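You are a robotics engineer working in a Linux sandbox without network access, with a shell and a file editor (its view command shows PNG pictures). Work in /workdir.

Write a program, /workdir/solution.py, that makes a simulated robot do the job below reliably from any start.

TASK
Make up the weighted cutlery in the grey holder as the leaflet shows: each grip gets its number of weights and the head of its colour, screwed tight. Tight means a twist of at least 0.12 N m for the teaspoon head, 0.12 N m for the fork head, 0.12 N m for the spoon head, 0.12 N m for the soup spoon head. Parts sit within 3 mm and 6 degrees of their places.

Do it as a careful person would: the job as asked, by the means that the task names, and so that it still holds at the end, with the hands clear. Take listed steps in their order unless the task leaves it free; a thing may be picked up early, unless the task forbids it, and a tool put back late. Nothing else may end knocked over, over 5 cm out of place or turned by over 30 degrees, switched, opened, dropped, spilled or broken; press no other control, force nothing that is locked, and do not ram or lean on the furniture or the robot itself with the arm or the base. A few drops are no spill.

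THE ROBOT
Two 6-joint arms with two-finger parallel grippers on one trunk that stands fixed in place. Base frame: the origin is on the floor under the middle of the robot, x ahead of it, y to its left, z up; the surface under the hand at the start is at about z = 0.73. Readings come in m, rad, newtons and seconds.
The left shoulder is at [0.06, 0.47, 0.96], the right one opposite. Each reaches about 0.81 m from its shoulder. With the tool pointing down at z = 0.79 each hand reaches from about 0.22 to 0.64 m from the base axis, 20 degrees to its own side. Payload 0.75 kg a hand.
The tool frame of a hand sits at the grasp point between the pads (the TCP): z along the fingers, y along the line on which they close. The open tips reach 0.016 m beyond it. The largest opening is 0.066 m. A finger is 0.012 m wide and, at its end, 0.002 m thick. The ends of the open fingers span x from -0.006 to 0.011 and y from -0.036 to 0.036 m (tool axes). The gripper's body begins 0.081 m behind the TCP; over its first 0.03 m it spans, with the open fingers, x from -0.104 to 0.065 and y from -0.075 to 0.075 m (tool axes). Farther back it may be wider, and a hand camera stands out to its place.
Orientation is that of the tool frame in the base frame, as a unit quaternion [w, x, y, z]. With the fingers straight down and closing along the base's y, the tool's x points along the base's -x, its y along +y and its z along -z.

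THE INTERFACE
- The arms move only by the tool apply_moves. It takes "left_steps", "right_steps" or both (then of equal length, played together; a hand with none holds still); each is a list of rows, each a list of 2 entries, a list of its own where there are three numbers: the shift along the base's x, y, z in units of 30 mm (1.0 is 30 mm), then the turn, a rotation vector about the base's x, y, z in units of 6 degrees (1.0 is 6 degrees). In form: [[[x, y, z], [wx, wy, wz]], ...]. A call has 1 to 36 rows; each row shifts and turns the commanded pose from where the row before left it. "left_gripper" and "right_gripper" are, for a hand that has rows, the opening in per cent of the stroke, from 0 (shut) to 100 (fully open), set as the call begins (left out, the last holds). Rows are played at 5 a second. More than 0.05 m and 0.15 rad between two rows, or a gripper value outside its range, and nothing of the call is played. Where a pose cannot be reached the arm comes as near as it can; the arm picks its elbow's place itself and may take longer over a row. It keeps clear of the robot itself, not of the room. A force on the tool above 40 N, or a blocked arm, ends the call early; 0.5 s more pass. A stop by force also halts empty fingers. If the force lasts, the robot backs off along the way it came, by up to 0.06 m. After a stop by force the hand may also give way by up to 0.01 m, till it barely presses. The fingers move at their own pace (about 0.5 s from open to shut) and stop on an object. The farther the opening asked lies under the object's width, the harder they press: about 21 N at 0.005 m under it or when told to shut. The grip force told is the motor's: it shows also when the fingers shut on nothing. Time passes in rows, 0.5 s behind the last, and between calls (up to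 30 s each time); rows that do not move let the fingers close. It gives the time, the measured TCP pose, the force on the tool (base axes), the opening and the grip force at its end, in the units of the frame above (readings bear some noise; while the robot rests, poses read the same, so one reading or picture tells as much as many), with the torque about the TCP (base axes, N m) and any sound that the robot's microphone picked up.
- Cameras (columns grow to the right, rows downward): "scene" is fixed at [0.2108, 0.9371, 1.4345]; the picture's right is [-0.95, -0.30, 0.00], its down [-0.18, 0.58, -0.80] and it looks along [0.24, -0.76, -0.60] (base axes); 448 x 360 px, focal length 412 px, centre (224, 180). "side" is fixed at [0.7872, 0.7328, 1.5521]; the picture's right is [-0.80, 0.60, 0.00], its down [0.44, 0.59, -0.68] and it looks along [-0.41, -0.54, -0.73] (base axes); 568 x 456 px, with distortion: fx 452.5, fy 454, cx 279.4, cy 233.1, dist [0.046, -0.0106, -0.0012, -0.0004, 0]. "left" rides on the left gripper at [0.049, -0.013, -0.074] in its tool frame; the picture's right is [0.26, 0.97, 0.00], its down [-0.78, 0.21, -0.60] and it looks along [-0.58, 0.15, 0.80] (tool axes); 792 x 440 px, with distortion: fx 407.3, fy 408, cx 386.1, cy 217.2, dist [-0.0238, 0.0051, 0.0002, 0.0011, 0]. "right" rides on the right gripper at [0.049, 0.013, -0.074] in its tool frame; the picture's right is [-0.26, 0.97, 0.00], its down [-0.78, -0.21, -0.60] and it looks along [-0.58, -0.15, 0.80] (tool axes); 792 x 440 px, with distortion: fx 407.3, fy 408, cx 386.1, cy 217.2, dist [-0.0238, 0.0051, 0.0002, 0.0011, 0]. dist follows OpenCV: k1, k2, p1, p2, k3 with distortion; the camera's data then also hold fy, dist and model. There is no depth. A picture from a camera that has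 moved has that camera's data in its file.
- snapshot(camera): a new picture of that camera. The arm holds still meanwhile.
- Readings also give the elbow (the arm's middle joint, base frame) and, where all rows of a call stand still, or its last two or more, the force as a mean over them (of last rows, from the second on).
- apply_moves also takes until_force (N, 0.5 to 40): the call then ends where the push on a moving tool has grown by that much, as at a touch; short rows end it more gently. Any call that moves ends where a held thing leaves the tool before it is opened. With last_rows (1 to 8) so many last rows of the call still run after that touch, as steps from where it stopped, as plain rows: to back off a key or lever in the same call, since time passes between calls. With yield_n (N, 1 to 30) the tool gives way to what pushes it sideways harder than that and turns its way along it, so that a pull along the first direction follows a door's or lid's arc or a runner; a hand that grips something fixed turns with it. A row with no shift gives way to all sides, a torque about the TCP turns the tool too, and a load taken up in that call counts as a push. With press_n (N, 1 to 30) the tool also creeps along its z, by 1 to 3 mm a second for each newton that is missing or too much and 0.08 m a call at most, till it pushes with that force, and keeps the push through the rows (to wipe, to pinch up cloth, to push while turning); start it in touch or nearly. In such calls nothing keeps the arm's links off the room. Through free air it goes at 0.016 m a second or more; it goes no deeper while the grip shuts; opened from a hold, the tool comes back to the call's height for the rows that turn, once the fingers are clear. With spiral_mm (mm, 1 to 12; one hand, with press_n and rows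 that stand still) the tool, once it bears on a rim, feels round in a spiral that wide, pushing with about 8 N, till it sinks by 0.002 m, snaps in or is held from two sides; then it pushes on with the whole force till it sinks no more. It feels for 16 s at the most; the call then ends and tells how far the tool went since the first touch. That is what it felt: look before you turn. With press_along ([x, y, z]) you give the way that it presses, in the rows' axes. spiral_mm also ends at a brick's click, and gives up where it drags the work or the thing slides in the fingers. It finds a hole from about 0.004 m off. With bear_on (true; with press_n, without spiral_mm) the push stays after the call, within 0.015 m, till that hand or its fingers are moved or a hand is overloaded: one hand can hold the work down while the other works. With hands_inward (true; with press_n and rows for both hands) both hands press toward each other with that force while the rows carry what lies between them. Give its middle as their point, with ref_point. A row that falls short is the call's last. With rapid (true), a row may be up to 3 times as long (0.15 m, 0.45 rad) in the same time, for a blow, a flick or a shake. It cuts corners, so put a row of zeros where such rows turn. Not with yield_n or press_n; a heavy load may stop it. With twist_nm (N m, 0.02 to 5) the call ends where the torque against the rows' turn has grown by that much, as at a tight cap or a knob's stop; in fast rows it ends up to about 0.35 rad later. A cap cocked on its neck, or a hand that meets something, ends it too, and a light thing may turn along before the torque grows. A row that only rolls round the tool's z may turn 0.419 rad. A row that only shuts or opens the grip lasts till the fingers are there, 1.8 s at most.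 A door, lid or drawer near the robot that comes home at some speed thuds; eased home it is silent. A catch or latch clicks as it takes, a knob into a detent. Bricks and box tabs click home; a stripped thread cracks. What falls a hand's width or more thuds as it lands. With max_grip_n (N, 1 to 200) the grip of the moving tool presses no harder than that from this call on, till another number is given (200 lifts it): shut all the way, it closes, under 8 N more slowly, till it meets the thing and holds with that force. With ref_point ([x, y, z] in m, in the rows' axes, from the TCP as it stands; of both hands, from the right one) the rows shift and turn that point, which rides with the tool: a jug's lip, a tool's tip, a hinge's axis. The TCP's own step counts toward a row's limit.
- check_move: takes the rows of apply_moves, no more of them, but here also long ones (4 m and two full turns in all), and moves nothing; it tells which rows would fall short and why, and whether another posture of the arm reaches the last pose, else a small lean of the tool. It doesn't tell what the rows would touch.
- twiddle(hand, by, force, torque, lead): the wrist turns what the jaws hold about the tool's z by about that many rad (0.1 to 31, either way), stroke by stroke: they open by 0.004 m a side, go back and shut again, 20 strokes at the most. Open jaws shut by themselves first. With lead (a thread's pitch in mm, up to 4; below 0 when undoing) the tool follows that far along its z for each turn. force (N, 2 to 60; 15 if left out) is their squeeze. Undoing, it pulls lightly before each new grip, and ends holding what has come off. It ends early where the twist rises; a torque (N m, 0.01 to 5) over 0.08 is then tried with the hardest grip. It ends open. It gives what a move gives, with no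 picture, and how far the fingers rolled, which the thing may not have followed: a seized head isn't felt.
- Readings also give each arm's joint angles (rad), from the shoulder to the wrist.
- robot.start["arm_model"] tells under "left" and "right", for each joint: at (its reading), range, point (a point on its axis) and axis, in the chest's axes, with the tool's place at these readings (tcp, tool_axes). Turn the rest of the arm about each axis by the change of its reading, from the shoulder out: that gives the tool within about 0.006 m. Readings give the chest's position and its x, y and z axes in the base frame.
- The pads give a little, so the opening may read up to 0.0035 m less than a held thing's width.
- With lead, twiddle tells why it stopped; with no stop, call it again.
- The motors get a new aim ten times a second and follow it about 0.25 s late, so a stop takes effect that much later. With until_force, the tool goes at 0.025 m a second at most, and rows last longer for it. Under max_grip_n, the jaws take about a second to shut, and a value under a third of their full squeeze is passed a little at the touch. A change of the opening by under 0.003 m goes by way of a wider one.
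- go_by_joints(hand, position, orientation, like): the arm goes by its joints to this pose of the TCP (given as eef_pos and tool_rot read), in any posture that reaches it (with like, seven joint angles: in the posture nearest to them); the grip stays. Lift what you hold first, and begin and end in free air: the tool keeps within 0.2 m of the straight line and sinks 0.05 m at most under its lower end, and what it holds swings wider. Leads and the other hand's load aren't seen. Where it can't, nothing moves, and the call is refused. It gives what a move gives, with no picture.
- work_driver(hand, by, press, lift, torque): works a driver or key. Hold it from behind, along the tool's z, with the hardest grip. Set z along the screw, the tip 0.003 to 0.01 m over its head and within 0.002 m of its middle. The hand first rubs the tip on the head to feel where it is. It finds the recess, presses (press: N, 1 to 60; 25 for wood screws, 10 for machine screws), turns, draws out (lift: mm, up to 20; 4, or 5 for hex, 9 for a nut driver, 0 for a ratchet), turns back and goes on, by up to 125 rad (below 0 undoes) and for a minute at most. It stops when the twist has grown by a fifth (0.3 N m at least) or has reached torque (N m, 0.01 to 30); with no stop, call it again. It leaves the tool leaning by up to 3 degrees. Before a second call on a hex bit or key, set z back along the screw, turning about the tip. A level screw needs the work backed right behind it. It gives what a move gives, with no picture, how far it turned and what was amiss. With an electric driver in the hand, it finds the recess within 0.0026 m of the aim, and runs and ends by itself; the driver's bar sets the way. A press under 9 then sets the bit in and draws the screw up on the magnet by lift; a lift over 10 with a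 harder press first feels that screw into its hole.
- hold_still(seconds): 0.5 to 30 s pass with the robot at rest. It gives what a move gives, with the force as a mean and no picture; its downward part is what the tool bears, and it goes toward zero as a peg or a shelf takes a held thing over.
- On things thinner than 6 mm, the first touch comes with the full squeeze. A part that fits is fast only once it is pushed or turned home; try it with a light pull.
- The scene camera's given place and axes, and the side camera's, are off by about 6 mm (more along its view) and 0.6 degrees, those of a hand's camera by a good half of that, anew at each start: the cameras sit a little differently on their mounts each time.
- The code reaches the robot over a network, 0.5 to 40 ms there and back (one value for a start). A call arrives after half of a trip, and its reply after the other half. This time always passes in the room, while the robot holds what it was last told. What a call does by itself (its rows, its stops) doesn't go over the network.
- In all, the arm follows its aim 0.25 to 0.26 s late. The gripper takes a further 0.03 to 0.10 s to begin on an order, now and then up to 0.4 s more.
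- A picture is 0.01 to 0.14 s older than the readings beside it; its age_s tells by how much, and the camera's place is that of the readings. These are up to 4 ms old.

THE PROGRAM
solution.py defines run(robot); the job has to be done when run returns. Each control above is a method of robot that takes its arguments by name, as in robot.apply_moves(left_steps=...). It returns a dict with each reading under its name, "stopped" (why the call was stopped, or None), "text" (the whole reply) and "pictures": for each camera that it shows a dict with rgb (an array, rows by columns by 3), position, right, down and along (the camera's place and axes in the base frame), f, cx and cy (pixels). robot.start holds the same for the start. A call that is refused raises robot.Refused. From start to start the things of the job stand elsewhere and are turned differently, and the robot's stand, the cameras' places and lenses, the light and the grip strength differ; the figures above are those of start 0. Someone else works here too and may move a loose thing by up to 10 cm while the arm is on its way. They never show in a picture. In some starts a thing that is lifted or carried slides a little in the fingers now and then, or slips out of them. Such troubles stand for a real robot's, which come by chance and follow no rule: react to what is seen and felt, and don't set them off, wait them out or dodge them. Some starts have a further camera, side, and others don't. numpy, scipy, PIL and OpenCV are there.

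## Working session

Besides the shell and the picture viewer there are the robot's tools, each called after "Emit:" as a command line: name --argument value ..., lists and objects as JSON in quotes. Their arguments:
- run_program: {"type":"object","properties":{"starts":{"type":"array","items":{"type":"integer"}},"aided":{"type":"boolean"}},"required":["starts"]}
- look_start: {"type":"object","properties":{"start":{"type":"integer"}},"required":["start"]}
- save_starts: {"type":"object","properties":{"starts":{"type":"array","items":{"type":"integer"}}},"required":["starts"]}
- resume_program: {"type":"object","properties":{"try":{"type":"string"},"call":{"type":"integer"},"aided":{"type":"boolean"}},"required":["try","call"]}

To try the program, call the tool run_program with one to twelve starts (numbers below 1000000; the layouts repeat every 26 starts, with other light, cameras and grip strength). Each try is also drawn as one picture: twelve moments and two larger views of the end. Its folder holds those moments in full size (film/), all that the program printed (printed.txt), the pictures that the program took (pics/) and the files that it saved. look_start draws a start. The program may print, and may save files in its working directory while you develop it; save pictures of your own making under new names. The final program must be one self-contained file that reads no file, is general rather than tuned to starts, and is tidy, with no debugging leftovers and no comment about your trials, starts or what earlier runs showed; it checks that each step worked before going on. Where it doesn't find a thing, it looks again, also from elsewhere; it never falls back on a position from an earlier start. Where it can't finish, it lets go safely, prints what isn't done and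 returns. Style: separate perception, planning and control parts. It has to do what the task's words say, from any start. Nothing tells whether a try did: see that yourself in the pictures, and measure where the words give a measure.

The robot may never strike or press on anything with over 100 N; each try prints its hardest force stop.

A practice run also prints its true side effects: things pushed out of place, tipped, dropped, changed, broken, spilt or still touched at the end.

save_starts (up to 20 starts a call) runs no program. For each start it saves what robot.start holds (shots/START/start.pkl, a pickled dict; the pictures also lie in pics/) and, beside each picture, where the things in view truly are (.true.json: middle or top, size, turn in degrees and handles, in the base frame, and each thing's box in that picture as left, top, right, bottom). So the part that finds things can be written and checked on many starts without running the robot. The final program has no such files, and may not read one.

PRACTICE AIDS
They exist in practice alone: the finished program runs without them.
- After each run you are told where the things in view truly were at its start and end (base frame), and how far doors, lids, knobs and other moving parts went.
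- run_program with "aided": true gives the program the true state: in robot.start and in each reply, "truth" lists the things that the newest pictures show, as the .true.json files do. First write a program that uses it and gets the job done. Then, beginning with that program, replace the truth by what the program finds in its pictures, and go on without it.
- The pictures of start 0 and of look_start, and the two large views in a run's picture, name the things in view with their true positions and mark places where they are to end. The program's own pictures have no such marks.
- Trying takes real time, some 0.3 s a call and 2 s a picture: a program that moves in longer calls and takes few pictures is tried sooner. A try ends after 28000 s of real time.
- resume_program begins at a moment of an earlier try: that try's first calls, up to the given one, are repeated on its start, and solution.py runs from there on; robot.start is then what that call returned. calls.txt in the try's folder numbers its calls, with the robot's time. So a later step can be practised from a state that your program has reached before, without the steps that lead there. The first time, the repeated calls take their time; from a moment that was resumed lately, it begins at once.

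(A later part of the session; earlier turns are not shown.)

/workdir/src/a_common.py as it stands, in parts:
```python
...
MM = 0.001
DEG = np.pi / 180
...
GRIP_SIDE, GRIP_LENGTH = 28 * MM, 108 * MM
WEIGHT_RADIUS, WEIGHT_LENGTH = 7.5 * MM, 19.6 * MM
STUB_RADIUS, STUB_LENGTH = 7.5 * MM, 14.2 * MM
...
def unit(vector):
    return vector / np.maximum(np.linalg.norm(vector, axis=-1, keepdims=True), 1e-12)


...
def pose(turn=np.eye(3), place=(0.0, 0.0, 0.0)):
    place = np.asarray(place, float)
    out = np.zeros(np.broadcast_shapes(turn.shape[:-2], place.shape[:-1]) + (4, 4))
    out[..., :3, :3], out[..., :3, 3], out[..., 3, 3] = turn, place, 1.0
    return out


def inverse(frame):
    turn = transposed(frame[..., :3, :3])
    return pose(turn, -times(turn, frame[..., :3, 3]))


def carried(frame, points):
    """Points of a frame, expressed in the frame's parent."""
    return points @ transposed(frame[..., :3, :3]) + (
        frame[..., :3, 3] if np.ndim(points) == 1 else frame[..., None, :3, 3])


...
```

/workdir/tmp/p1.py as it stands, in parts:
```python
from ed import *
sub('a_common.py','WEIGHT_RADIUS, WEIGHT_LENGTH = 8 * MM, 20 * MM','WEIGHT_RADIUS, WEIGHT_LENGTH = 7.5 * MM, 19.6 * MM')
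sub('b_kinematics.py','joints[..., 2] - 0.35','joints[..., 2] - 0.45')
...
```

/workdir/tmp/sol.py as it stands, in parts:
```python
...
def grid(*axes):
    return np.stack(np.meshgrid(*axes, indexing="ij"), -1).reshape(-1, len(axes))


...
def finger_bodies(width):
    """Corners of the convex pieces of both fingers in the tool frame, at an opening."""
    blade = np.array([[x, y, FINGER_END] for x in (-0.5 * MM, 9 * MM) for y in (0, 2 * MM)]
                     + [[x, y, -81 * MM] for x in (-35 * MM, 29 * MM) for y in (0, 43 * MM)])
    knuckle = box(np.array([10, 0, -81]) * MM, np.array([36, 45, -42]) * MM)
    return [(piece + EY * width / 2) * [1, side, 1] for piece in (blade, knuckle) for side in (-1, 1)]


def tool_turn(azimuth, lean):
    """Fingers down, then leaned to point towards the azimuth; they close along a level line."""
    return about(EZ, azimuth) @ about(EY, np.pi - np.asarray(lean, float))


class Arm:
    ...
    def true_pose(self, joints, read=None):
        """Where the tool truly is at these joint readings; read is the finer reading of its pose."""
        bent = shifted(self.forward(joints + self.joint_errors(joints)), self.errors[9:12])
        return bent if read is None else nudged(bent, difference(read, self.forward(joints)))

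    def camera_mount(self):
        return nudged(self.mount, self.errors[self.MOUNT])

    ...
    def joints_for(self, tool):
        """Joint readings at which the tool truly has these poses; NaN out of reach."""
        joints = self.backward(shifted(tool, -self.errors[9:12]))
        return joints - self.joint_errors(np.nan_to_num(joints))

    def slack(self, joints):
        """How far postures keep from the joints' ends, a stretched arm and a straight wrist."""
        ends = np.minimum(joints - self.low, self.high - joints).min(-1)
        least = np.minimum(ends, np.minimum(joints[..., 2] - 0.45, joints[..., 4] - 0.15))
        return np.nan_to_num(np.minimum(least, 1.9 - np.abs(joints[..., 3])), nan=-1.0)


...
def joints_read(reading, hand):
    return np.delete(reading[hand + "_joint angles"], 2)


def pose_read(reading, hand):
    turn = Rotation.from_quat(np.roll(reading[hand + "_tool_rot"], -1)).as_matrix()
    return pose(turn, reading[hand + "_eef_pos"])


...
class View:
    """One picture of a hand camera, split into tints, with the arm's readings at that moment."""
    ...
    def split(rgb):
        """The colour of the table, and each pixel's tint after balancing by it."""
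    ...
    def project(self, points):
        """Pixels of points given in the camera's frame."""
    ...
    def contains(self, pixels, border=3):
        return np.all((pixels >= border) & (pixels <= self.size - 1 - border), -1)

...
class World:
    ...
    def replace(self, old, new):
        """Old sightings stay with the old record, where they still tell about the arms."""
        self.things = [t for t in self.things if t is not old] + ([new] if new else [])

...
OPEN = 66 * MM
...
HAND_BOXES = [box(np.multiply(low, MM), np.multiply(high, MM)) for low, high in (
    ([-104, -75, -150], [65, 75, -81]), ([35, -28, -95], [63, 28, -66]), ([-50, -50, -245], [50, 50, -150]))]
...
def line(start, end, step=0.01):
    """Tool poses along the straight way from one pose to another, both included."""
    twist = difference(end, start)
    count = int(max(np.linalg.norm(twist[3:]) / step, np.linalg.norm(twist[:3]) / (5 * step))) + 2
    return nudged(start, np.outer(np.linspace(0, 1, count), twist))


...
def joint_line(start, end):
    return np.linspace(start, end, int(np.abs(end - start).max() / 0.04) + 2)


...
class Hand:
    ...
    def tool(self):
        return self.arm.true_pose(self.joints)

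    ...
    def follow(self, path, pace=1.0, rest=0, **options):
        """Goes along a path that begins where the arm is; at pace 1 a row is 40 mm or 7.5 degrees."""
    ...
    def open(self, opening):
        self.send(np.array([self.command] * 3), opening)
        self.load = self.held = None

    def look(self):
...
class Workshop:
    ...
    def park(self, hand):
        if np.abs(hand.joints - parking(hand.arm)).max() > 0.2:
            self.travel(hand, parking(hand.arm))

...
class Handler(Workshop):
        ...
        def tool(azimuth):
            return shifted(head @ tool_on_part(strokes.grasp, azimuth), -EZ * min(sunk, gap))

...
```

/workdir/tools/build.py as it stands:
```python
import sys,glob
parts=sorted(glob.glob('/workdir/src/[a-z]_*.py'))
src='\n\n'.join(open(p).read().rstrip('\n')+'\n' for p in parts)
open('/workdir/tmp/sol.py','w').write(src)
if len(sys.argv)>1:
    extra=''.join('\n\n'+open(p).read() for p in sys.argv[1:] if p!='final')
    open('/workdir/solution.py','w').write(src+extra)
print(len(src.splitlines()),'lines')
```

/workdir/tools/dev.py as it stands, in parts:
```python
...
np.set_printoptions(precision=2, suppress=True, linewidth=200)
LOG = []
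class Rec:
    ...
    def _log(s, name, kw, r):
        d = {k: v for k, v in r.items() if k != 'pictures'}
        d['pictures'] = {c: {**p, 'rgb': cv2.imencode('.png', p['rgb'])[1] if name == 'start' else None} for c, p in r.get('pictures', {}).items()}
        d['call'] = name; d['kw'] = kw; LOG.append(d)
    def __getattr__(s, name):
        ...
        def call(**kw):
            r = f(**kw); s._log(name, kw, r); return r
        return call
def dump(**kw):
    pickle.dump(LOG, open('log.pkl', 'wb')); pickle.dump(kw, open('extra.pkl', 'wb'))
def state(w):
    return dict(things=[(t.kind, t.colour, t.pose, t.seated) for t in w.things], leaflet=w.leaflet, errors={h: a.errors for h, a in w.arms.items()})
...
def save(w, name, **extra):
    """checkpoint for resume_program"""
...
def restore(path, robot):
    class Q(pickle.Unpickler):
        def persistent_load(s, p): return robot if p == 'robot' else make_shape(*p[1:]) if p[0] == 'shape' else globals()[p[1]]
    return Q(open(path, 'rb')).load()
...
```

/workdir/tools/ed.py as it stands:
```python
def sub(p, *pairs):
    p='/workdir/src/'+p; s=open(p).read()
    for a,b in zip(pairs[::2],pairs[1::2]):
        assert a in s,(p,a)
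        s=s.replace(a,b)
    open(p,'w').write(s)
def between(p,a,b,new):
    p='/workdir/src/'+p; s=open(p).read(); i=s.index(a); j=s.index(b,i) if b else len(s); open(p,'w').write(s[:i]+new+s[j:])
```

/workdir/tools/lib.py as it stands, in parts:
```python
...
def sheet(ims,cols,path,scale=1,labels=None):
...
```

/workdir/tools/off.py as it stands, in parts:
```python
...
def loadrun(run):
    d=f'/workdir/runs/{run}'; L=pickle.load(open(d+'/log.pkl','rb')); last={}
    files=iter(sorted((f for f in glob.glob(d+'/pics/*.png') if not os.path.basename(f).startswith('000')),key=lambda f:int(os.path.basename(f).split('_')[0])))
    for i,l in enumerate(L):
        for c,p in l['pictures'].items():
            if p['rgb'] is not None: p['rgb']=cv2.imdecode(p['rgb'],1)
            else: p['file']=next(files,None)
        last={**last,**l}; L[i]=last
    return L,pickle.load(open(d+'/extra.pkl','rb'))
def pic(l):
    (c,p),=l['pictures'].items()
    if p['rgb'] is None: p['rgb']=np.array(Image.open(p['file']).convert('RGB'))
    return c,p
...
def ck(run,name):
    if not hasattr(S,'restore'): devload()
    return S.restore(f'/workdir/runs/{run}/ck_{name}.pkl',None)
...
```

View /workdir/tmp/v.png

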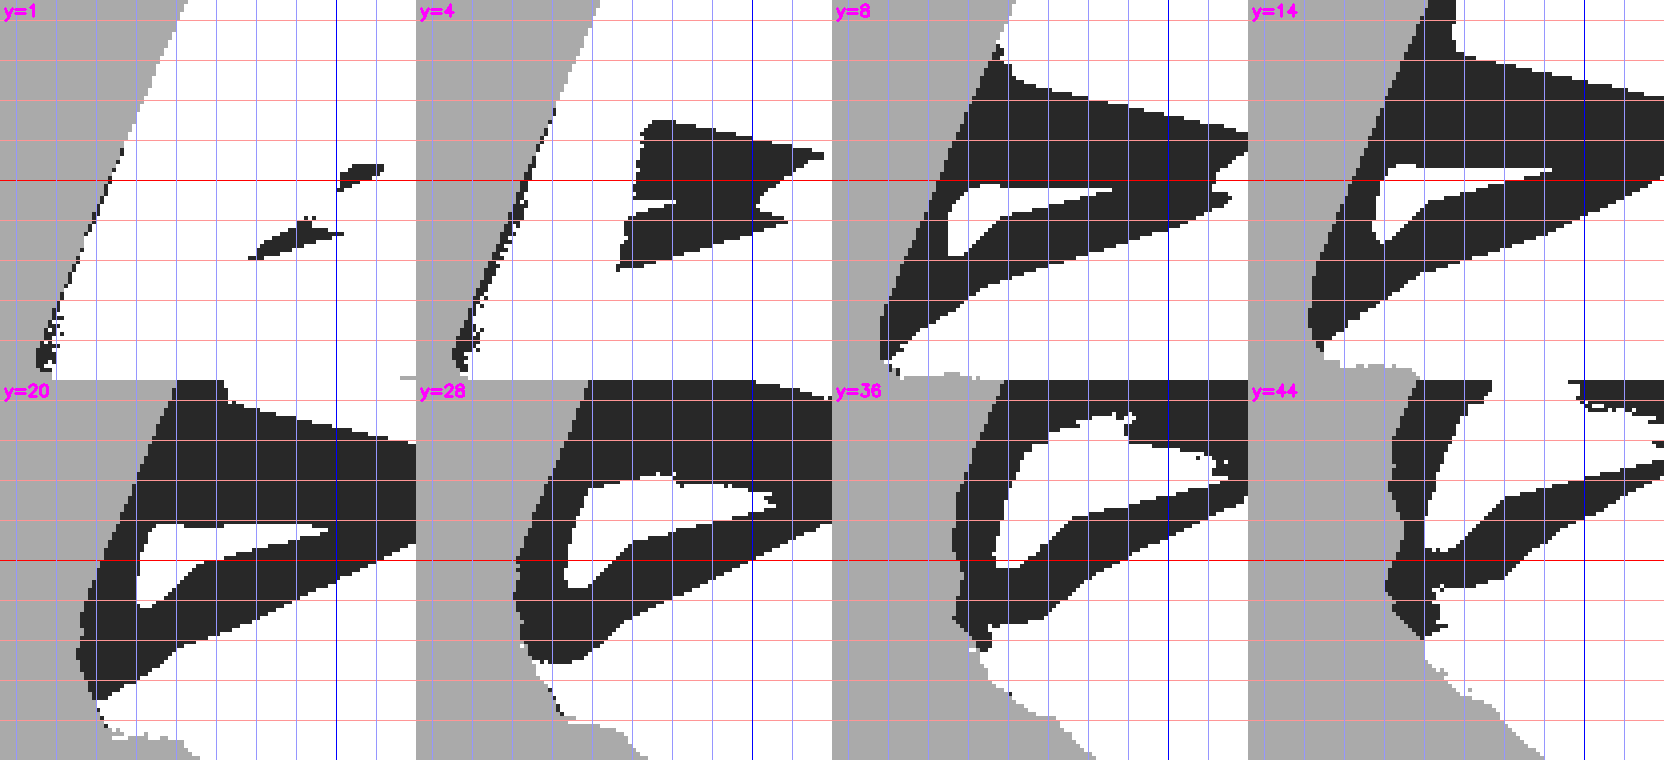

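```bash
cd /workdir && cat > tmp/e2.py <<'EOF'
from ed import *
sub('a_common.py','7.5 * MM, 19.6 * MM','7.75 * MM, 20 * MM')
sub('../tools/dev.py','''            r = f(**kw); s._log(name, kw, r); return r''','''            if LOG[-1]['time'] - LOG[0]['time'] > TIME_CAP: raise RuntimeError('dev time cap')
            r = f(**kw); s._log(name, kw, r); return r''','LOG = []','LOG = []; TIME_CAP = 1700',
"        d = {k: v for k, v in r.items() if k != 'pictures'}","        d = {'time': LOG[-1]['time'] if LOG else 0, **{k: v for k, v in r.items() if k != 'pictures'}}")
EOF
./py tmp/e2.py; grep -n "CHECKPOINT survey" runs/015_start22/notes.txt; sed -n 36,42p runs/015_start22/calls.txt | cut -c1-100
cat > tmp/handexp.py <<'EOF'
def plan_exp(job):
    A, B = job.arms; out = []
    for az, lean, view in ((0, 45, [0.0, -0.82, 0.57]), (-35, 60, [0.35, -0.80, 0.5])):
        centre = np.array([0.36, 0.13, 0.99])
        turn = tool_turn(az * DEG, lean * DEG); qa = A.joints_for(pose(turn, centre + 0.11 * turn[:, 2]))
        d = -unit(np.array(view)); eye = centre - 0.30 * d; best = None
        for a in np.arange(20, 160, 3):
            for l in np.arange(10, 80, 3):
                tb = tool_turn(a * DEG, l * DEG); m = B.camera_mount()
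                T = pose(tb, eye - tb @ m[:3, 3]); q = B.joints_for(T)
                if B.slack(q) > 0.1:
                    px = job.samples[B].project(carried(inverse(T @ m), centre)); e = np.linalg.norm(px - [400, 105])
                    if best is None or e < best[0]: best = (e, q)
        out.append((qa, best[1])); print(qa, A.slack(qa), best)
    return out
def run(robot):
    robot = Rec(robot)
    job = restore('/workdir/runs/015_start22/ck_survey.pkl', robot)[0]
    A, B = job.arms; ha, hb = job.hands[A], job.hands[B]
    try:
        for qa, qb in plan_exp(job):
            job.park(hb)
            ha.follow(joint_line(ha.joints, qa), 1.0, 2, opening=0.033)
            hb.follow(joint_line(hb.joints, qb), 1.0, 2, opening=OPEN)
            for roll in np.arange(-2.9, 2.95, 0.483):
                q = qa.copy(); q[5] = roll; ha.reading = hb.reading
                ha.follow(joint_line(ha.joints, q), 1.0, 2); hb.look()
            ha.follow(joint_line(ha.joints, qa), 1.0, 2)
    except Exception:
        traceback.print_exc(limit=-3)
    dump(**state(job.world))
EOF
./py -c "
from off import *
job=ck('015_start22','survey')[0]
exec(open('/workdir/tmp/handexp.py').read(),S.__dict__); S.plan_exp(job); print([h.tool[:3,3] for h in job.hands.values()])"; python3 tools/build.py tools/dev.py tmp/handexp.py
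```

```text
1:[35] CHECKPOINT survey
36 113.6 s apply_moves
37 115.6 s apply_moves
38 115.6 s snapshot
39 118.1 s apply_moves
40 119.6 s apply_moves
41 121.2 s apply_moves
42 122.7 s apply_moves
[ 0.97  0.36  1.79 -1.02  0.75  1.58] 0.6024019014750857 (np.float64(6.766694423813235), array([ 0.76,  0.35,  0.97,  0.53,  1.44, -0.87]))
[ 0.9   0.31  1.96 -2.16  0.29  2.24] -0.2559765707669941 (np.float64(187.2227381837684), array([ 0.56,  0.66,  0.58,  0.88,  1.45, -1.05]))
[array([0.4 , 0.05, 1.  ]), array([ 0.3 , -0.5 ,  1.05])]
2185 lines
```

```bash
cd /workdir && sed -i 's/(-35, 60, \[0.35, -0.80, 0.5\])/(-20, 35, [-0.1, -0.85, 0.45])/' tmp/handexp.py && ./py -c "
from off import *
job=ck('015_start22','survey')[0]
exec(open('/workdir/tmp/handexp.py').read(),S.__dict__); S.plan_exp(job)"; python3 tools/build.py tools/dev.py tmp/handexp.py
```

```text
[ 0.97  0.36  1.79 -1.02  0.75  1.58] 0.6024019014750857 (np.float64(6.766694423813235), array([ 0.76,  0.35,  0.97,  0.53,  1.44, -0.87]))
[ 0.91  0.33  1.8  -0.62  0.55  0.94] 0.4012021047398052 (np.float64(10.977067943927139), array([ 0.77,  0.13,  1.4 ,  0.57,  1.11, -0.84]))
2185 lines
```

Emit:
resume_program --try "015_start22" --call 35 --aided true

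```text
start 22: the program ran to its end; ended at 157 s after 62 calls; force stops 0; side effects: none; picture: runs/016_start22/film.png
truly, at the start (base frame, m): cutlery grip middle [0.288, 0.464, 0.784], turned 11.0 degrees; grip weight middle [0.387, 0.222, 0.74], turned 126.0 degrees; cutlery grip middle [0.347, 0.439, 0.784], turned 170.0 degrees; grip weight middle [0.558, 0.258, 0.74], turned 94.0 degrees; grip weight middle [0.386, 0.013, 0.74], turned -153.0 degrees; cutlery grip middle [0.589, 0.576, 0.784], turned 129.0 degrees; grip weight middle [0.58, 0.139, 0.74], turned 34.0 degrees; grip weight middle [0.394, -0.216, 0.74], turned -42.0 degrees; grip weight middle [0.511, 0.179, 0.74], turned 72.0 degrees; cutlery grip middle [0.501, 0.329, 0.784], turned -103.0 degrees; grip weight middle [0.354, 0.104, 0.74], turned -35.0 degrees; grip weight middle [0.444, 0.498, 0.74], turned -36.0 degrees; grip weight middle [0.533, 0.017, 0.74], turned -93.0 degrees; grip weight middle [0.7, 0.315, 0.74], turned -168.0 degrees; teaspoon head middle [0.662, -0.296, 0.781], turned 0.0 degrees; fork head middle [0.563, -0.115, 0.799], turned -102.0 degrees
truly, at the end (base frame, m): cutlery grip middle [0.288, 0.464, 0.784], turned 11.0 degrees; grip weight middle [0.387, 0.222, 0.74], turned 126.0 degrees; cutlery grip middle [0.347, 0.439, 0.784], turned 170.0 degrees; grip weight middle [0.558, 0.258, 0.74], turned 94.0 degrees; grip weight middle [0.386, 0.013, 0.74], turned -153.0 degrees; cutlery grip middle [0.589, 0.576, 0.784], turned 129.0 degrees; grip weight middle [0.58, 0.139, 0.74], turned 34.0 degrees; grip weight middle [0.394, -0.216, 0.74], turned -42.0 degrees; grip weight middle [0.511, 0.179, 0.74], turned 72.0 degrees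; cutlery grip middle [0.501, 0.329, 0.784], turned -103.0 degrees; grip weight middle [0.354, 0.104, 0.74], turned -35.0 degrees; grip weight middle [0.444, 0.498, 0.74], turned -36.0 degrees; grip weight middle [0.533, 0.017, 0.74], turned -93.0 degrees; grip weight middle [0.7, 0.315, 0.74], turned -168.0 degrees; teaspoon head middle [0.662, -0.296, 0.781], turned 0.0 degrees; fork head middle [0.563, -0.115, 0.799], turned -102.0 degrees
[ 0.97  0.36  1.79 -1.02  0.75  1.58] 0.6024019014750857 (np.float64(6.766694423813235), array([ 0.76,  0.35,  0.97,  0.53,  1.44, -0.87]))
[ 0.91  0.33  1.8  -0.62  0.55  0.94] 0.4012021047398052 (np.float64(10.977067943927139), array([ 0.77,  0.13,  1.4 ,  0.57,  1.11, -0.84]))
```

```bash
cd /workdir && cat > tmp/h1.py <<'EOF'
from off import *
L,X=loadrun('016_start22'); w=ck('015_start22','survey')[0].world; A,B=w.arms['left'],w.arms['right']
V=[]
for l in L:
    if l['call']=='snapshot':
        n,p=pic(l); v=View(B,l,p); v.other=A.true_pose(joints_read(l,'left'),pose_read(l,'left')); V.append(v)
def wire(v,im,c,col,sc=1):
    P=v.project(carried(inverse(v.camera)@v.other,c))*sc
    for i in range(8):
        for b in (1,2,4):
            if i&b==0: cv2.line(im,tuple(P[i].astype(int).tolist()),tuple(P[i|b].astype(int).tolist()),col,1)
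if __name__=='__main__':
    print(len(V)); ims=[];lab=[]
    for k in (0,2,4,6,8,10,14,17,20):
        v=V[k]; im=np.clip((v.rgb/255.)**.6*255,0,255).astype(np.uint8)
        for c in HAND_BOXES+finger_bodies(.033)[:2]: wire(v,im,c,(255,0,255))
        ims.append(im[:330,130:660]); d=(inverse(v.other)@v.camera)[:3,3]; lab.append(f'{k} {(d*1000).round()}')
    sheet(ims,3,'/workdir/tmp/v.png',1,lab)
EOF
./py tmp/h1.py
```

```text
26
```

View /workdir/tmp/v.png

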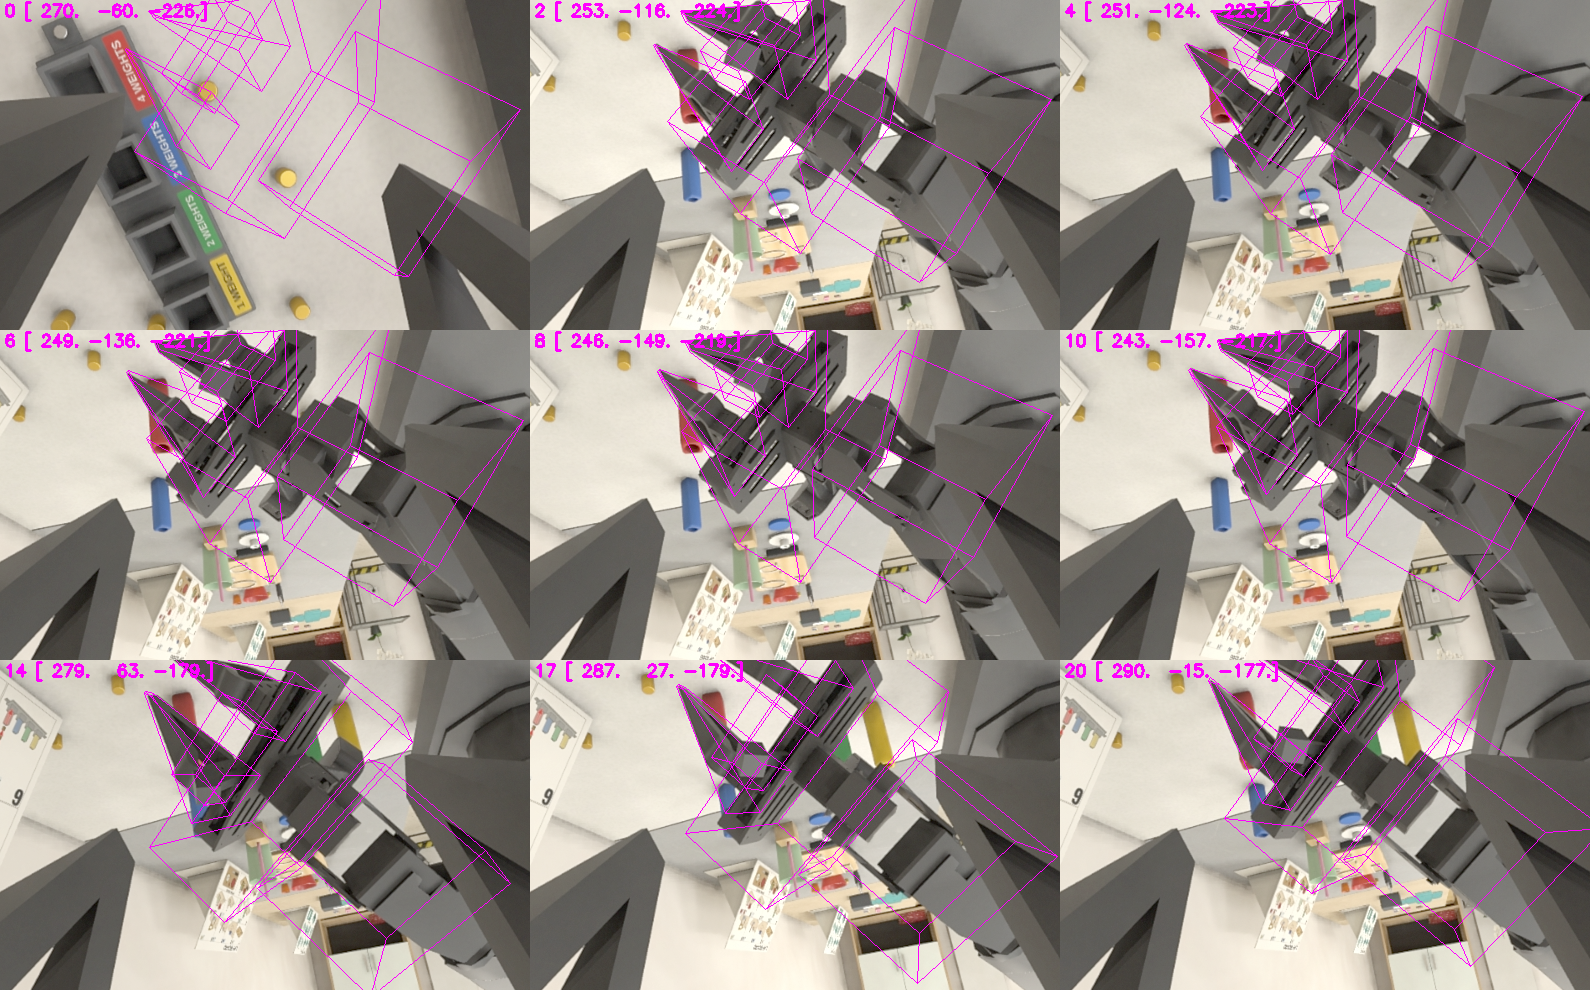

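```bash
cd /workdir && cat runs/016_start22/notes.txt | head -5; ls runs/016_start22/pics/*.png | head -4; ./py -c "
from off import *
L,X=loadrun('016_start22')
for l in L[1:9]+L[-4:]: print(l['call'],np.array(l['left_joint angles']),len(l['kw'].get('left_steps',[])),l['text'][:230].replace('\n',' ') if l['call']!='snapshot' else '')
print(ck('015_start22','survey')[0].arms[0].low)"
```

```text
[6] STOP out of reach
[8] STOP out of reach
[10] STOP out of reach
[12] STOP out of reach
[14] STOP out of reach
runs/016_start22/pics/046_left.png
runs/016_start22/pics/053_right.png
runs/016_start22/pics/055_right.png
runs/016_start22/pics/057_right.png
apply_moves [ 0.96  0.37  0.    1.78 -1.    0.75  1.56] 17 time: 87.9 left_eef_pos: [0.4379, 0.1297, 0.9121] left_tool_rot: [0.381, 0.039, 0.923, 0.013] left_force: [4.3, -5.7, -1.8] left_mean force: [3.56, -5.62, -1.78] left_torque: [0.05, 0.04, 0.12] left_grip_width: 0.0329 left_grip_fo
apply_moves [ 0.96  0.36  0.    1.79 -1.    0.75  1.56] 0 time: 92.0 left_eef_pos: [0.4375, 0.1299, 0.9124] left_tool_rot: [0.381, 0.04, 0.924, 0.013] left_force: [2.1, -4.7, -2.6] left_mean force: [3.23, -4.9, -1.8] left_torque: [0.04, 0.03, 0.12] left_grip_width: 0.0329 left_grip_force
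apply_moves [ 0.96  0.36  0.    1.81 -1.03  0.73 -2.84] 36 time: 99.7 left_eef_pos: [0.4356, 0.1298, 0.911] left_tool_rot: [-0.238, 0.713, -0.586, 0.303] left_force: [3.0, -4.4, -1.7] left_torque: [0.05, 0.02, 0.11] left_grip_width: 0.0329 left_grip_force: 0.0 left_joint angles: [0.965, 0
apply_moves [ 0.96  0.36  0.    1.81 -1.03  0.73 -2.88] 3 time: 100.9 left_eef_pos: [0.4358, 0.1299, 0.9114] left_tool_rot: [-0.245, 0.699, -0.601, 0.299] left_force: [2.2, -3.3, -1.7] left_mean force: [2.15, -2.85, -2.36] left_torque: [-0.06, 0.0, -0.03] left_grip_width: 0.0329 left_gri
snapshot [ 0.96  0.36  0.    1.81 -1.03  0.73 -2.88] 0 
apply_moves [ 0.96  0.36  0.    1.81 -1.04  0.73 -3.06] 36 time: 101.9 left_eef_pos: [0.4361, 0.1292, 0.9115] left_tool_rot: [0.272, -0.638, 0.665, -0.277] left_force: [1.1, -1.6, -1.2] left_torque: [-0.08, 0.0, -0.08] left_grip_width: 0.0329 left_grip_force: 0.1 left_joint angles: [0.965
snapshot [ 0.96  0.36  0.    1.81 -1.04  0.73 -3.06] 0 
apply_moves [ 0.96  0.36  0.    1.81 -1.06  0.73 -3.06] 36 time: 102.8 left_eef_pos: [0.4365, 0.1301, 0.9111] left_tool_rot: [0.277, -0.632, 0.668, -0.277] left_force: [3.2, -4.8, -1.0] left_torque: [0.1, 0.01, 0.12] left_grip_width: 0.0329 left_grip_force: 0.0 left_joint angles: [0.965, 
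apply_moves [ 0.96  0.31  0.    1.91 -0.99  0.48 -3.06] 31 time: 148.0 left_eef_pos: [0.4095, 0.1088, 0.8958] left_tool_rot: [0.173, -0.622, 0.695, -0.315] left_force: [3.2, -4.7, -0.5] left_torque: [0.04, 0.05, 0.15] left_grip_width: 0.0329 left_grip_force: 0.0 left_joint angles: [0.958,
snapshot [ 0.96  0.31  0.    1.91 -0.99  0.48 -3.06] 0 
apply_moves [ 0.9   0.32  0.    1.77 -0.52  0.59  0.84] 36 time: 155.8 left_eef_pos: [0.4192, 0.1068, 0.9106] left_tool_rot: [0.287, 0.204, 0.935, -0.046] left_force: [-2.4, 2.9, 0.3] left_torque: [0.08, 0.1, 0.08] left_grip_width: 0.0329 left_grip_force: 0.1 left_joint angles: [0.901, 0.
apply_moves [ 0.9   0.32  0.    1.77 -0.52  0.59  0.84] 2 time: 156.8 left_eef_pos: [0.4193, 0.1066, 0.9108] left_tool_rot: [0.287, 0.205, 0.935, -0.047] left_force: [-2.1, 2.0, -0.2] left_mean force: [-1.83, 1.98, 0.11] left_torque: [0.1, 0.05, 0.1] left_grip_width: 0.0329 left_grip_for
[-3.05 -1.82  0.03 -3.05 -1.83 -3.05]
```

```bash
cd /workdir && sed -i 's/; ha.reading = hb.reading//' tmp/handexp.py && python3 tools/build.py tools/dev.py tmp/handexp.py && python3 - <<'EOF'
p='/workdir/tools/off.py'; s=open(p).read()
a=s.index("    files=iter("); b=s.index("    for i,l in enumerate(L):",a)
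s=s[:a]+"""    files=sorted((f for f in glob.glob(d+'/pics/*.png') if not os.path.basename(f).startswith('000')),key=lambda f:int(os.path.basename(f).split('_')[0]))
    n=sum(p['rgb'] is None for l in L for p in l['pictures'].values()); files=iter(files[max(len(files)-n,0):])
"""+s[b:]
open(p,'w').write(s)
EOF
```

```text
2185 lines
```

Emit:
resume_program --try "015_start22" --call 35 --aided true

```text
start 22: the program ran to its end; ended at 179 s after 60 calls; force stops 0; side effects: none; picture: runs/017_start22/film.png
truly, at the start (base frame, m): cutlery grip middle [0.288, 0.464, 0.784], turned 11.0 degrees; grip weight middle [0.387, 0.222, 0.74], turned 126.0 degrees; cutlery grip middle [0.347, 0.439, 0.784], turned 170.0 degrees; grip weight middle [0.558, 0.258, 0.74], turned 94.0 degrees; grip weight middle [0.386, 0.013, 0.74], turned -153.0 degrees; cutlery grip middle [0.589, 0.576, 0.784], turned 129.0 degrees; grip weight middle [0.58, 0.139, 0.74], turned 34.0 degrees; grip weight middle [0.394, -0.216, 0.74], turned -42.0 degrees; grip weight middle [0.511, 0.179, 0.74], turned 72.0 degrees; cutlery grip middle [0.501, 0.329, 0.784], turned -103.0 degrees; grip weight middle [0.354, 0.104, 0.74], turned -35.0 degrees; grip weight middle [0.444, 0.498, 0.74], turned -36.0 degrees; grip weight middle [0.533, 0.017, 0.74], turned -93.0 degrees; grip weight middle [0.7, 0.315, 0.74], turned -168.0 degrees; teaspoon head middle [0.662, -0.296, 0.781], turned 0.0 degrees; fork head middle [0.563, -0.115, 0.799], turned -102.0 degrees
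truly, at the end (base frame, m): cutlery grip middle [0.288, 0.464, 0.784], turned 11.0 degrees; grip weight middle [0.387, 0.222, 0.74], turned 126.0 degrees; cutlery grip middle [0.347, 0.439, 0.784], turned 170.0 degrees; grip weight middle [0.558, 0.258, 0.74], turned 94.0 degrees; grip weight middle [0.386, 0.013, 0.74], turned -153.0 degrees; cutlery grip middle [0.589, 0.576, 0.784], turned 129.0 degrees; grip weight middle [0.58, 0.139, 0.74], turned 34.0 degrees; grip weight middle [0.394, -0.216, 0.74], turned -42.0 degrees; grip weight middle [0.511, 0.179, 0.74], turned 72.0 degrees; cutlery grip middle [0.501, 0.329, 0.784], turned -103.0 degrees; grip weight middle [0.354, 0.104, 0.74], turned -35.0 degrees; grip weight middle [0.444, 0.498, 0.74], turned -36.0 degrees; grip weight middle [0.533, 0.017, 0.74], turned -93.0 degrees; grip weight middle [0.7, 0.315, 0.74], turned -168.0 degrees; teaspoon head middle [0.662, -0.296, 0.781], turned 0.0 degrees; fork head middle [0.563, -0.115, 0.799], turned -102.0 degrees
[ 0.97  0.36  1.79 -1.02  0.75  1.58] 0.6024019014750857 (np.float64(6.766694423813235), array([ 0.76,  0.35,  0.97,  0.53,  1.44, -0.87]))
[ 0.91  0.33  1.8  -0.62  0.55  0.94] 0.4012021047398052 (np.float64(10.977067943927139), array([ 0.77,  0.13,  1.4 ,  0.57,  1.11, -0.84]))
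```

```bash
cd /workdir && sed -i 's/016_start22/017_start22/' tmp/h1.py && cat > tmp/h2.py <<'EOF'
from h1 import *
xs,ys,zs=np.arange(-130,90,2.),np.arange(-100,101,2.),np.arange(-280,24,2.)
G=grid(xs,ys,zs)*MM; cnt=np.zeros(len(G),np.int16)
for v in V:
    free=(((v.rgb/v.white).max(2)>.62)).astype(np.uint8)
    P=carried(inverse(v.camera)@v.other,G); px=np.round(v.project(P)).astype(int); ok=v.contains(px,1)
    cnt[ok]+=free[px[ok,1],px[ok,0]]
K=(cnt<2).reshape(len(xs),len(ys),len(zs)); np.save('/workdir/tmp/handK.npy',K)
ims=[];lab=[]
for z in (-30,-50,-62,-72,-82,-92,-104,-116,-134,-156,-180,-220):
    a=np.where(K[:,:,np.argmin(abs(zs-z))],40,255).astype(np.uint8); a=np.dstack([cv2.resize(a,None,fx=3,fy=3,interpolation=cv2.INTER_NEAREST)]*3)
    for x in range(-120,90,20): a[int((x+130)*1.5)+1,:]=(255,150,150) if x else (255,0,0)
    for y in range(-80,100,20): a[:,int((y+100)*1.5)+1]=(150,150,255) if y else (0,0,255)
    ims.append(a); lab.append(f'z={z}')
sheet(ims,6,'/workdir/tmp/v.png',1,lab)
ims=[];lab=[]
for k in (1,4,7,10,18,21):
    v=V[k]; im=np.clip((v.rgb/255.)**.6*255,0,255).astype(np.uint8)
    ims.append(im[:300,150:650]); d=(inverse(v.other)@v.camera)[:3,3]; lab.append(f'{k} {(d*1000).round()}')
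sheet(ims,3,'/workdir/tmp/v2.png',1,lab)
EOF
cd tmp && ../py h2.py
```

```text
(no output)
```

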